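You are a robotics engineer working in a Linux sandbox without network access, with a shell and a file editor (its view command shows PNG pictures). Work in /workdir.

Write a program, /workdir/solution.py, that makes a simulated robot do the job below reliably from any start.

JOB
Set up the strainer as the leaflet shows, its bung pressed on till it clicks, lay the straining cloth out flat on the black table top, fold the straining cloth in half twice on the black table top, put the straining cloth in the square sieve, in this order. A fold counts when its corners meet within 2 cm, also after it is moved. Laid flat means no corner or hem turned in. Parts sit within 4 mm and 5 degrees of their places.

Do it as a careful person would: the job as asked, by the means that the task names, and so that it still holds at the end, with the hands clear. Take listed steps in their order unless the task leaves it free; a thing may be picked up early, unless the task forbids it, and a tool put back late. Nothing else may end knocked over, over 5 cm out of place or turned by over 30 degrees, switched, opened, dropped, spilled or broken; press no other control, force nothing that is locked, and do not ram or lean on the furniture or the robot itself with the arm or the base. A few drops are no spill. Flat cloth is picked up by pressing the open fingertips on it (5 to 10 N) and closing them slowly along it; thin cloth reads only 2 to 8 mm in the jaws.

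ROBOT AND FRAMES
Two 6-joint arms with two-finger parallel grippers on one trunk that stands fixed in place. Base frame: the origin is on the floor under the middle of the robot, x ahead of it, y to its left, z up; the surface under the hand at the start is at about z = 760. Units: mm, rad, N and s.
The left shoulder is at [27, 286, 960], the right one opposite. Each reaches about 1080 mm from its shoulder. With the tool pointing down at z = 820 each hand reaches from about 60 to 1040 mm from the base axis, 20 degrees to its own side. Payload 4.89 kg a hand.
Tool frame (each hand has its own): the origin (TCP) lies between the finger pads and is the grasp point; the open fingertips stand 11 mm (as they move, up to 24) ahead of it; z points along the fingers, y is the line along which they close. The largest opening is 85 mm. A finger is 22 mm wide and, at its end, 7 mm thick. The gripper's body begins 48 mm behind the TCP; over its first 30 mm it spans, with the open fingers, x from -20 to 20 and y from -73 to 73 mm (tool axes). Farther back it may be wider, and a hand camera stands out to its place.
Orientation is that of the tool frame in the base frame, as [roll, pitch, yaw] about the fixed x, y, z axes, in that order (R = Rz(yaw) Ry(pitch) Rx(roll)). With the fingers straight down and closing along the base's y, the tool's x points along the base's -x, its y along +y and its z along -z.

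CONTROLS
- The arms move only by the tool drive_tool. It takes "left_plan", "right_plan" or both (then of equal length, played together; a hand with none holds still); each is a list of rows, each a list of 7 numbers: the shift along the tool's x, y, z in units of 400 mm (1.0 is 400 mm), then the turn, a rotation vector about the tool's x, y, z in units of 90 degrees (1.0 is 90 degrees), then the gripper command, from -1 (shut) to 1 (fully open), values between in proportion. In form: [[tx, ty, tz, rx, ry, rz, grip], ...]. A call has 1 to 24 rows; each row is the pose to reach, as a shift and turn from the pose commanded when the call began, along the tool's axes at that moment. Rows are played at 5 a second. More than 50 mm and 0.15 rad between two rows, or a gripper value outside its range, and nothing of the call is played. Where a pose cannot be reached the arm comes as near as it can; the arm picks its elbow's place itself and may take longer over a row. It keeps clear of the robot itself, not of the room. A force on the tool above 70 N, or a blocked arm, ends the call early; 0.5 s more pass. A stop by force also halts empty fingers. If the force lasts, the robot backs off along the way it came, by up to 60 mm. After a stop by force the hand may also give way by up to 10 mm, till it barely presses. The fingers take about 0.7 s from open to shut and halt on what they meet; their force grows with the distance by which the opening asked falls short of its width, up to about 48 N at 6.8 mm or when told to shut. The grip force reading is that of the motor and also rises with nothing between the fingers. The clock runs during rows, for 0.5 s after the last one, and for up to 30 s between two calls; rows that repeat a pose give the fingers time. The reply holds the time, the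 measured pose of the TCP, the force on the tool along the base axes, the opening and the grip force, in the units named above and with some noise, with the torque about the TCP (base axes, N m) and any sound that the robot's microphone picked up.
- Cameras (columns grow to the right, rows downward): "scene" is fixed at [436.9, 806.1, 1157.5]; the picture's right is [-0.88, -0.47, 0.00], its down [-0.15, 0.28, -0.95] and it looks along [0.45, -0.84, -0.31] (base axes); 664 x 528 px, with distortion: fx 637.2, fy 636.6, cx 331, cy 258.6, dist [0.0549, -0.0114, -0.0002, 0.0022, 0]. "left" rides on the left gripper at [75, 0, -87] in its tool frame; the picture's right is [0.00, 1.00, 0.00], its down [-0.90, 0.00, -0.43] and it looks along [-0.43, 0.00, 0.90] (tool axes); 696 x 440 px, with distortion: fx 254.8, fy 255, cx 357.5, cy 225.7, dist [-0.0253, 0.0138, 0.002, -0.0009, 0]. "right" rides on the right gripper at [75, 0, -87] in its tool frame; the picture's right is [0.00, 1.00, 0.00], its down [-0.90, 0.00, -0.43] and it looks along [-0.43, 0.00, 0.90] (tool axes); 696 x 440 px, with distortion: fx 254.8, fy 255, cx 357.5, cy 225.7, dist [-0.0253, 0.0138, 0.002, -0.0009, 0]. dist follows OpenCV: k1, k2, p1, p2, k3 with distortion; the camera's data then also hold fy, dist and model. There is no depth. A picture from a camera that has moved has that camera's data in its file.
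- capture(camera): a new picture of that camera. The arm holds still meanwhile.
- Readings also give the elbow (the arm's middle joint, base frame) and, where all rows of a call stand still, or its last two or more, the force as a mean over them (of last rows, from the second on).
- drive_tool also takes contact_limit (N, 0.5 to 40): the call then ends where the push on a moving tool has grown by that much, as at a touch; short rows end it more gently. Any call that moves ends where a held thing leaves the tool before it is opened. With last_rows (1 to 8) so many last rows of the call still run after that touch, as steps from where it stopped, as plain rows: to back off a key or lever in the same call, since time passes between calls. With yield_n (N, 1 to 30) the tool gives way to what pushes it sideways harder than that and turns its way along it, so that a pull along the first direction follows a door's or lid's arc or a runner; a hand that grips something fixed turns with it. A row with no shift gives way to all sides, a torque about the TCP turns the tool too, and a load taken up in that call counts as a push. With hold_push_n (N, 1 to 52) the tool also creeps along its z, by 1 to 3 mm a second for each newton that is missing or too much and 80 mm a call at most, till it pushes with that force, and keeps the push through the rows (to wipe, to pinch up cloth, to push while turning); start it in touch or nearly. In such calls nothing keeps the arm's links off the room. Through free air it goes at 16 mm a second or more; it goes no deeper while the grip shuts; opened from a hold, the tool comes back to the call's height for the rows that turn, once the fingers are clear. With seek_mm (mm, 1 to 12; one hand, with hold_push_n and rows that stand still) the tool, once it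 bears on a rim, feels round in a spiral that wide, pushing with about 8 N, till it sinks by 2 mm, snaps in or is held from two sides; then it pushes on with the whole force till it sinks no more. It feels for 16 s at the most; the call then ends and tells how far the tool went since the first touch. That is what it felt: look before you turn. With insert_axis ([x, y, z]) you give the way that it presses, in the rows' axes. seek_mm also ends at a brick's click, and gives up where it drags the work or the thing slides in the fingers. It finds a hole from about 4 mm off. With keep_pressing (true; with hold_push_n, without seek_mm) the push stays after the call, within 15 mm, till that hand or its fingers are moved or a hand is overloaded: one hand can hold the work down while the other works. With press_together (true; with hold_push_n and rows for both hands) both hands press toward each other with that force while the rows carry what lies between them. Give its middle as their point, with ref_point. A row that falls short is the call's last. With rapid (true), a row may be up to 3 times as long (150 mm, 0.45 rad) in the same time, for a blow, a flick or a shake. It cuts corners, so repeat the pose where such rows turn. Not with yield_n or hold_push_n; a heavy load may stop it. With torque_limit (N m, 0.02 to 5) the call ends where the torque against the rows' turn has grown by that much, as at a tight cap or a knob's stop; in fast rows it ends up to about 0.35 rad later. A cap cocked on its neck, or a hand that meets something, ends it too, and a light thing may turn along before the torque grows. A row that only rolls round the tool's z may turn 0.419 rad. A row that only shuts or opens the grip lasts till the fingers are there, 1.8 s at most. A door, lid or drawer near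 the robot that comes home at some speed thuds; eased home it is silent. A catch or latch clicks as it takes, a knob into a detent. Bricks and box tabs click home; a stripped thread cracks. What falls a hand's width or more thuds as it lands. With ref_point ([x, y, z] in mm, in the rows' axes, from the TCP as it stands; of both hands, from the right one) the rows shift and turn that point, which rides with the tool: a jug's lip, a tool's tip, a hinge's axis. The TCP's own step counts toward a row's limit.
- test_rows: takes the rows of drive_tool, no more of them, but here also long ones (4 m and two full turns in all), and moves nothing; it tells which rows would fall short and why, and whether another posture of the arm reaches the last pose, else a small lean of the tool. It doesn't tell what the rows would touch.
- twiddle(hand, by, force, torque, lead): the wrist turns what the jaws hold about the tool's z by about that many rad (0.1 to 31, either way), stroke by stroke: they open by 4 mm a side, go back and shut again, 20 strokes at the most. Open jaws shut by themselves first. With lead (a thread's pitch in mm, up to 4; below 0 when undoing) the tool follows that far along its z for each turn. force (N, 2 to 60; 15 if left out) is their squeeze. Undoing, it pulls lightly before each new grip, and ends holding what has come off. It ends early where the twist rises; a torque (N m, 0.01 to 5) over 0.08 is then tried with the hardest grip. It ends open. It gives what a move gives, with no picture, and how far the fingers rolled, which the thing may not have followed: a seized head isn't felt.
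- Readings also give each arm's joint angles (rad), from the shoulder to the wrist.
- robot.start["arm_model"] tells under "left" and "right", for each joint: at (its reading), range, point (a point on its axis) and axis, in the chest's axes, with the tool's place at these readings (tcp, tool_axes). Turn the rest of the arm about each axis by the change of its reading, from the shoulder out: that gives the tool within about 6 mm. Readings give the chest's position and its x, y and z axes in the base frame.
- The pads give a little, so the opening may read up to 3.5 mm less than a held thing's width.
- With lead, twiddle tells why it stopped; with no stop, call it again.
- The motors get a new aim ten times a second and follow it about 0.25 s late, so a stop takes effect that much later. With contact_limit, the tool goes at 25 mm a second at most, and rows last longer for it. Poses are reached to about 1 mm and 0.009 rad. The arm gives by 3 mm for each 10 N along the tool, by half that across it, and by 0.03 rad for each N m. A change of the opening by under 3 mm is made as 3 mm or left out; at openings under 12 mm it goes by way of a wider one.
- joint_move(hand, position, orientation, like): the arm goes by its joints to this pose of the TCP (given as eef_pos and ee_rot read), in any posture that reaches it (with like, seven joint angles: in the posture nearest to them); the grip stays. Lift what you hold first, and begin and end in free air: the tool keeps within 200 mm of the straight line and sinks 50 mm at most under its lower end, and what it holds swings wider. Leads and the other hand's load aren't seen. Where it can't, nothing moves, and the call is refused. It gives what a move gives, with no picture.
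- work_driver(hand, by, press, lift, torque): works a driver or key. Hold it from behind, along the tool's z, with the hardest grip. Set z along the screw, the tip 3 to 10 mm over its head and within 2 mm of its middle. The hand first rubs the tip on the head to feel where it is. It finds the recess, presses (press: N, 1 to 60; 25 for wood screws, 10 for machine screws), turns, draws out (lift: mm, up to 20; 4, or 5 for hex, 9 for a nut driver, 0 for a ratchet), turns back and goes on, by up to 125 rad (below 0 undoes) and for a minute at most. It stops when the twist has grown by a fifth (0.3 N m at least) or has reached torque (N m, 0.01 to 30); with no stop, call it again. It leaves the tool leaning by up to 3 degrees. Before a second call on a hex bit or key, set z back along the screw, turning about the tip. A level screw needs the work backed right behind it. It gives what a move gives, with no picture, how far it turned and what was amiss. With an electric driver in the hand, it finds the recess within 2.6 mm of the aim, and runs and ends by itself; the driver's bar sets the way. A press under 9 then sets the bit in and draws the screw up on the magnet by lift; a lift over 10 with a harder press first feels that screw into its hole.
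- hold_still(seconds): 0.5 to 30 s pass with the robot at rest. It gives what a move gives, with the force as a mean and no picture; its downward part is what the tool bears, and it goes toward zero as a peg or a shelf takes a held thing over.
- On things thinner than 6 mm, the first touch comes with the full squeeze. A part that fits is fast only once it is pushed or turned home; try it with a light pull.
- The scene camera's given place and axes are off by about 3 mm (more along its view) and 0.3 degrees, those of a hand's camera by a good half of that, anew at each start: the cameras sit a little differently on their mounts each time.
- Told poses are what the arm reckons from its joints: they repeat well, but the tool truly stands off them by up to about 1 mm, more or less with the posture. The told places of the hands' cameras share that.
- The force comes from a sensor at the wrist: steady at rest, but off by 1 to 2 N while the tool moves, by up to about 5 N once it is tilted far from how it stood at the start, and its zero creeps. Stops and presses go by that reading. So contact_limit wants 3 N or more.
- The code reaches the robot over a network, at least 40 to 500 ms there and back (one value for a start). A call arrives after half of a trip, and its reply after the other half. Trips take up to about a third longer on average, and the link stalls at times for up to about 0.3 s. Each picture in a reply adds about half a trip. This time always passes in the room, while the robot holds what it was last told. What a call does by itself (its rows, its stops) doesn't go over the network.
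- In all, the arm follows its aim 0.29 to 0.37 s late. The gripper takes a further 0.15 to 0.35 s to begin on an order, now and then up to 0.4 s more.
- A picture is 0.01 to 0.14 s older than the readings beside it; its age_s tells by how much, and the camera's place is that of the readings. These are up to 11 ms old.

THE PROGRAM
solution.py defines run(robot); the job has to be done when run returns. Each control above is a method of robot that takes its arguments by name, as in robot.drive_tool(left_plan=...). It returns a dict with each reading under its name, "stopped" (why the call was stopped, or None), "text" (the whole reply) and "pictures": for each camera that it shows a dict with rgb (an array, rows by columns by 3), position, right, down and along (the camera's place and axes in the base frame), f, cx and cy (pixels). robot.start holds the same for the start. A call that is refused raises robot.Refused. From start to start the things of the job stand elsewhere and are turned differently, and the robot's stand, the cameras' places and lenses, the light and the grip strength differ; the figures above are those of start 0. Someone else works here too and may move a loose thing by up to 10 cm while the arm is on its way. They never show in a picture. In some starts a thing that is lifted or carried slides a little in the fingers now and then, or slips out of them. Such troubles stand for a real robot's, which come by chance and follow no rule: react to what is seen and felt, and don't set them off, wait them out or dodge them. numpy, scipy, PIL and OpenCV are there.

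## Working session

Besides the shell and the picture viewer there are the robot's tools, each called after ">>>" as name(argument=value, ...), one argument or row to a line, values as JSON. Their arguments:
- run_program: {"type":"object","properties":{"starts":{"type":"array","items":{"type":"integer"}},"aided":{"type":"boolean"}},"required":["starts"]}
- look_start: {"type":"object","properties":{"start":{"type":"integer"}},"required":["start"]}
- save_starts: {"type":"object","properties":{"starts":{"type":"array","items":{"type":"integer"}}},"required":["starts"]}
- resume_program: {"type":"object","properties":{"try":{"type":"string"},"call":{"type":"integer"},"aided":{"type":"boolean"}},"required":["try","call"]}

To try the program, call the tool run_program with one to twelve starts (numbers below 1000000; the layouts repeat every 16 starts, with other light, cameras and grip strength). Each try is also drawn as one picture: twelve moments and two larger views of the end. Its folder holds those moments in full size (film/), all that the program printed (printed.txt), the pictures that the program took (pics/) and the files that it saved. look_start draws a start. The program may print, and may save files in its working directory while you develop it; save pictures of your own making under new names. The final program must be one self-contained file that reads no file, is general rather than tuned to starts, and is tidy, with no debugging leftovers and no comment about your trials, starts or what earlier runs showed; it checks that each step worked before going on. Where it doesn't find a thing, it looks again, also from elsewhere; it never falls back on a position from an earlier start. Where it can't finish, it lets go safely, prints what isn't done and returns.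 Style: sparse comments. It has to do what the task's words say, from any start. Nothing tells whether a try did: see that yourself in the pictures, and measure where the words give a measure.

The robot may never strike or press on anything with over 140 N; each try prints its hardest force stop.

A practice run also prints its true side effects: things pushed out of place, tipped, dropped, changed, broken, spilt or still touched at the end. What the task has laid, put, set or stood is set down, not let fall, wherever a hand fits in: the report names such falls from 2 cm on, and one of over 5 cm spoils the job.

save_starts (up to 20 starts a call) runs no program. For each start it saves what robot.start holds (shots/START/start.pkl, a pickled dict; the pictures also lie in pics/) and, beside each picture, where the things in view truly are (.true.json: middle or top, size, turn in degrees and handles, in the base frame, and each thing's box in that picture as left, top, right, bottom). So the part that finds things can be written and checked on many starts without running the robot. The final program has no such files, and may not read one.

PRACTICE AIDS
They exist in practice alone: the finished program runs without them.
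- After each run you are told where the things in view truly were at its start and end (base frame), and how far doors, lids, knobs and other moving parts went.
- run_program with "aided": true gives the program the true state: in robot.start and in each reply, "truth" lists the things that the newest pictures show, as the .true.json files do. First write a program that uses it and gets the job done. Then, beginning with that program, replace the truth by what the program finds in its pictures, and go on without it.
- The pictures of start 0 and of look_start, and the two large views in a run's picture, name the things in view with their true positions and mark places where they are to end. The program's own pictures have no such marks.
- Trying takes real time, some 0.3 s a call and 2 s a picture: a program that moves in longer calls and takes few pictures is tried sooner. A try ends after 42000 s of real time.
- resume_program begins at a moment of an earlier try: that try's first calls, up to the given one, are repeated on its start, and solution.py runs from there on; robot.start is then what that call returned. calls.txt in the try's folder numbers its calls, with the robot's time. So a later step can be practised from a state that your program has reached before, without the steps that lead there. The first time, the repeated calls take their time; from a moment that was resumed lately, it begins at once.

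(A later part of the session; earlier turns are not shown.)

View /workdir/tmp/a.png

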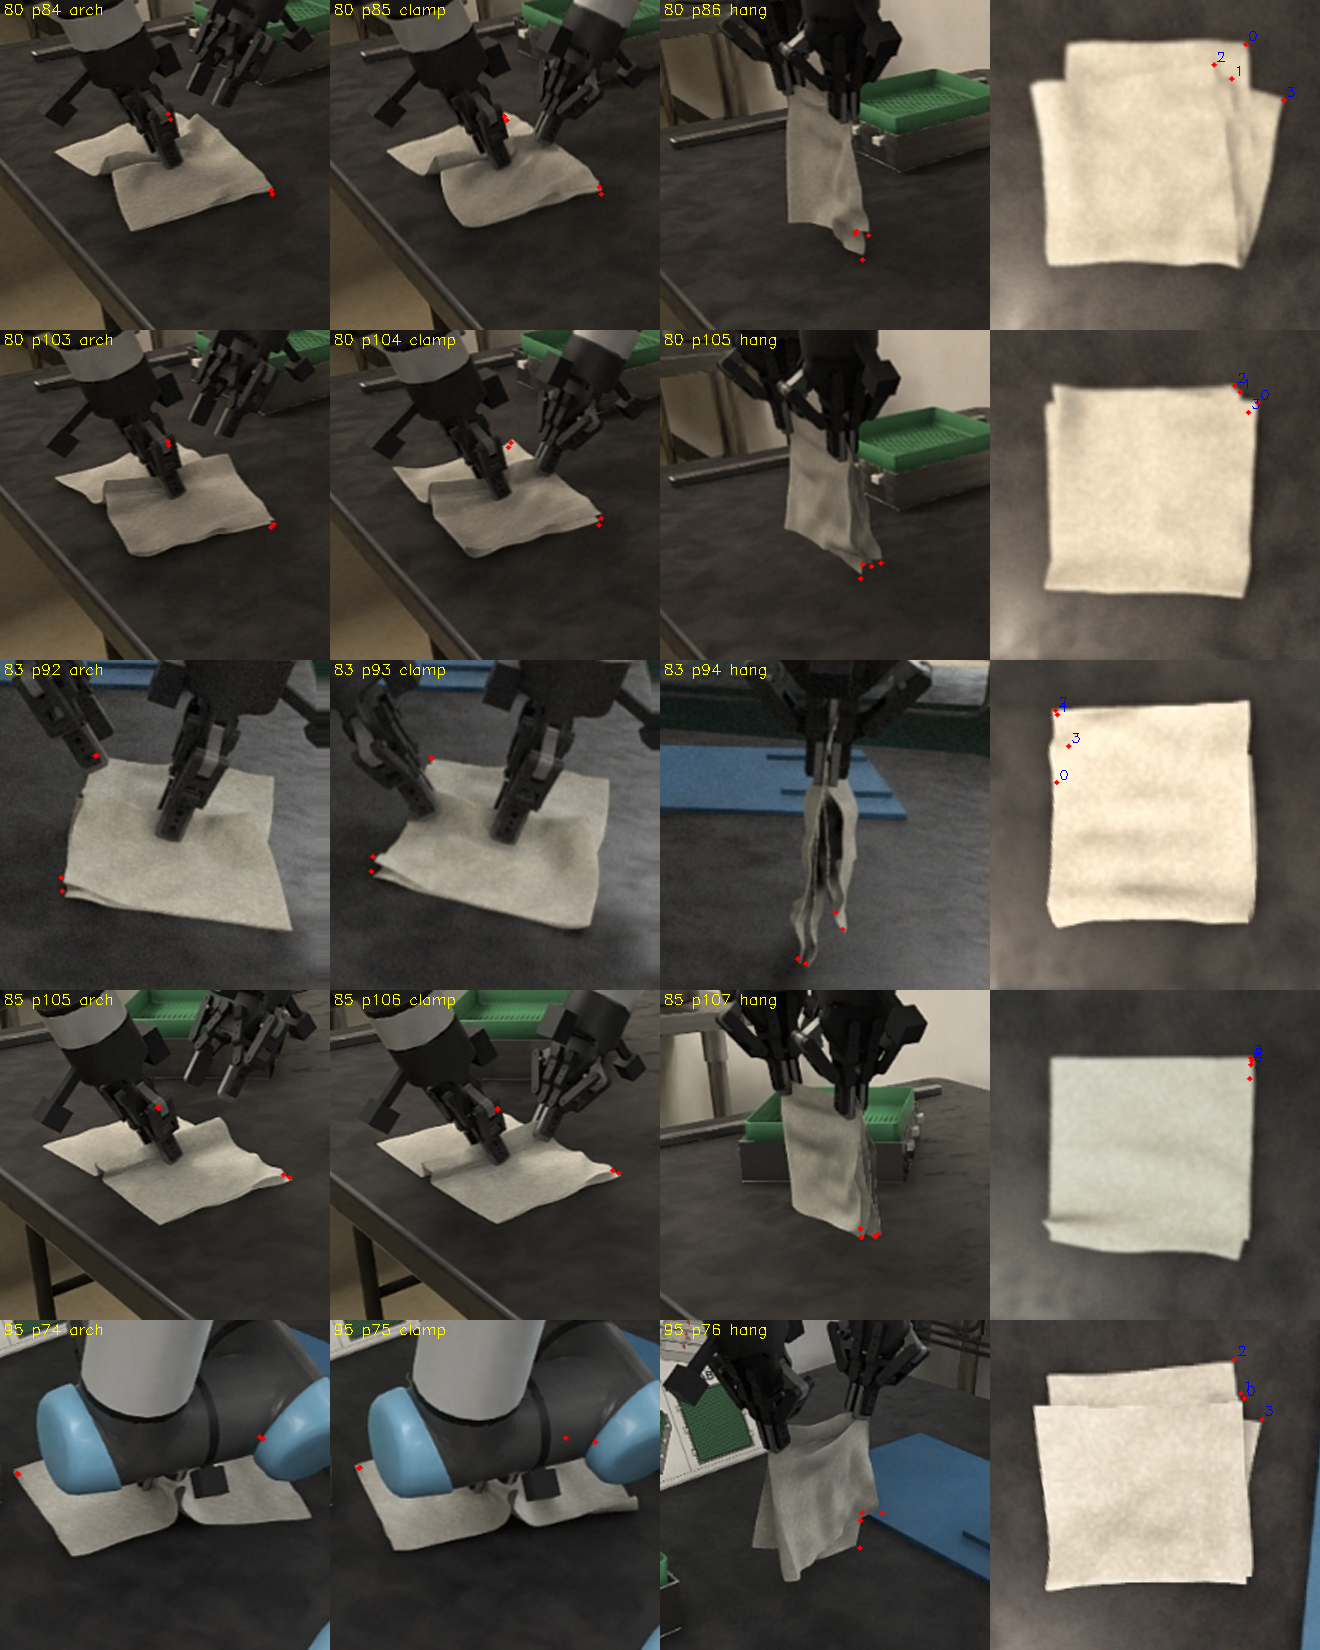

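```bash
cd /workdir; wc -l dev/*.py
```

```text
    99 dev/a_head.py
   193 dev/b_view.py
    81 dev/base0.py
   283 dev/c_parts.py
    36 dev/cam0.py
    32 dev/chain.py
   119 dev/d_table.py
   237 dev/e_arms.py
   154 dev/exp1.py
   741 dev/f_strainer.py
     5 dev/final.py
    21 dev/free.py
   119 dev/g_outline.py
   654 dev/h_cloth.py
    28 dev/hang.py
     4 dev/m1.py
    16 dev/m10.py
    39 dev/m11.py
    16 dev/m12.py
    36 dev/m13.py
     8 dev/m14.py
    29 dev/m15.py
    24 dev/m16.py
    27 dev/m17.py
    14 dev/m18.py
    13 dev/m2.py
    24 dev/m3.py
    45 dev/m4.py
    39 dev/m5.py
    18 dev/m6.py
    22 dev/m7.py
     2 dev/m8.py
     8 dev/m9.py
    15 dev/mont.py
    53 dev/old_exp0.py
    26 dev/st.py
    12 dev/stdata.py
   134 dev/t.py
     3 dev/v1.py
     1 dev/v2.py
     1 dev/v3.py
    30 dev/x.py
    15 dev/y_run.py
    80 dev/z_dev.py
  3556 total
```

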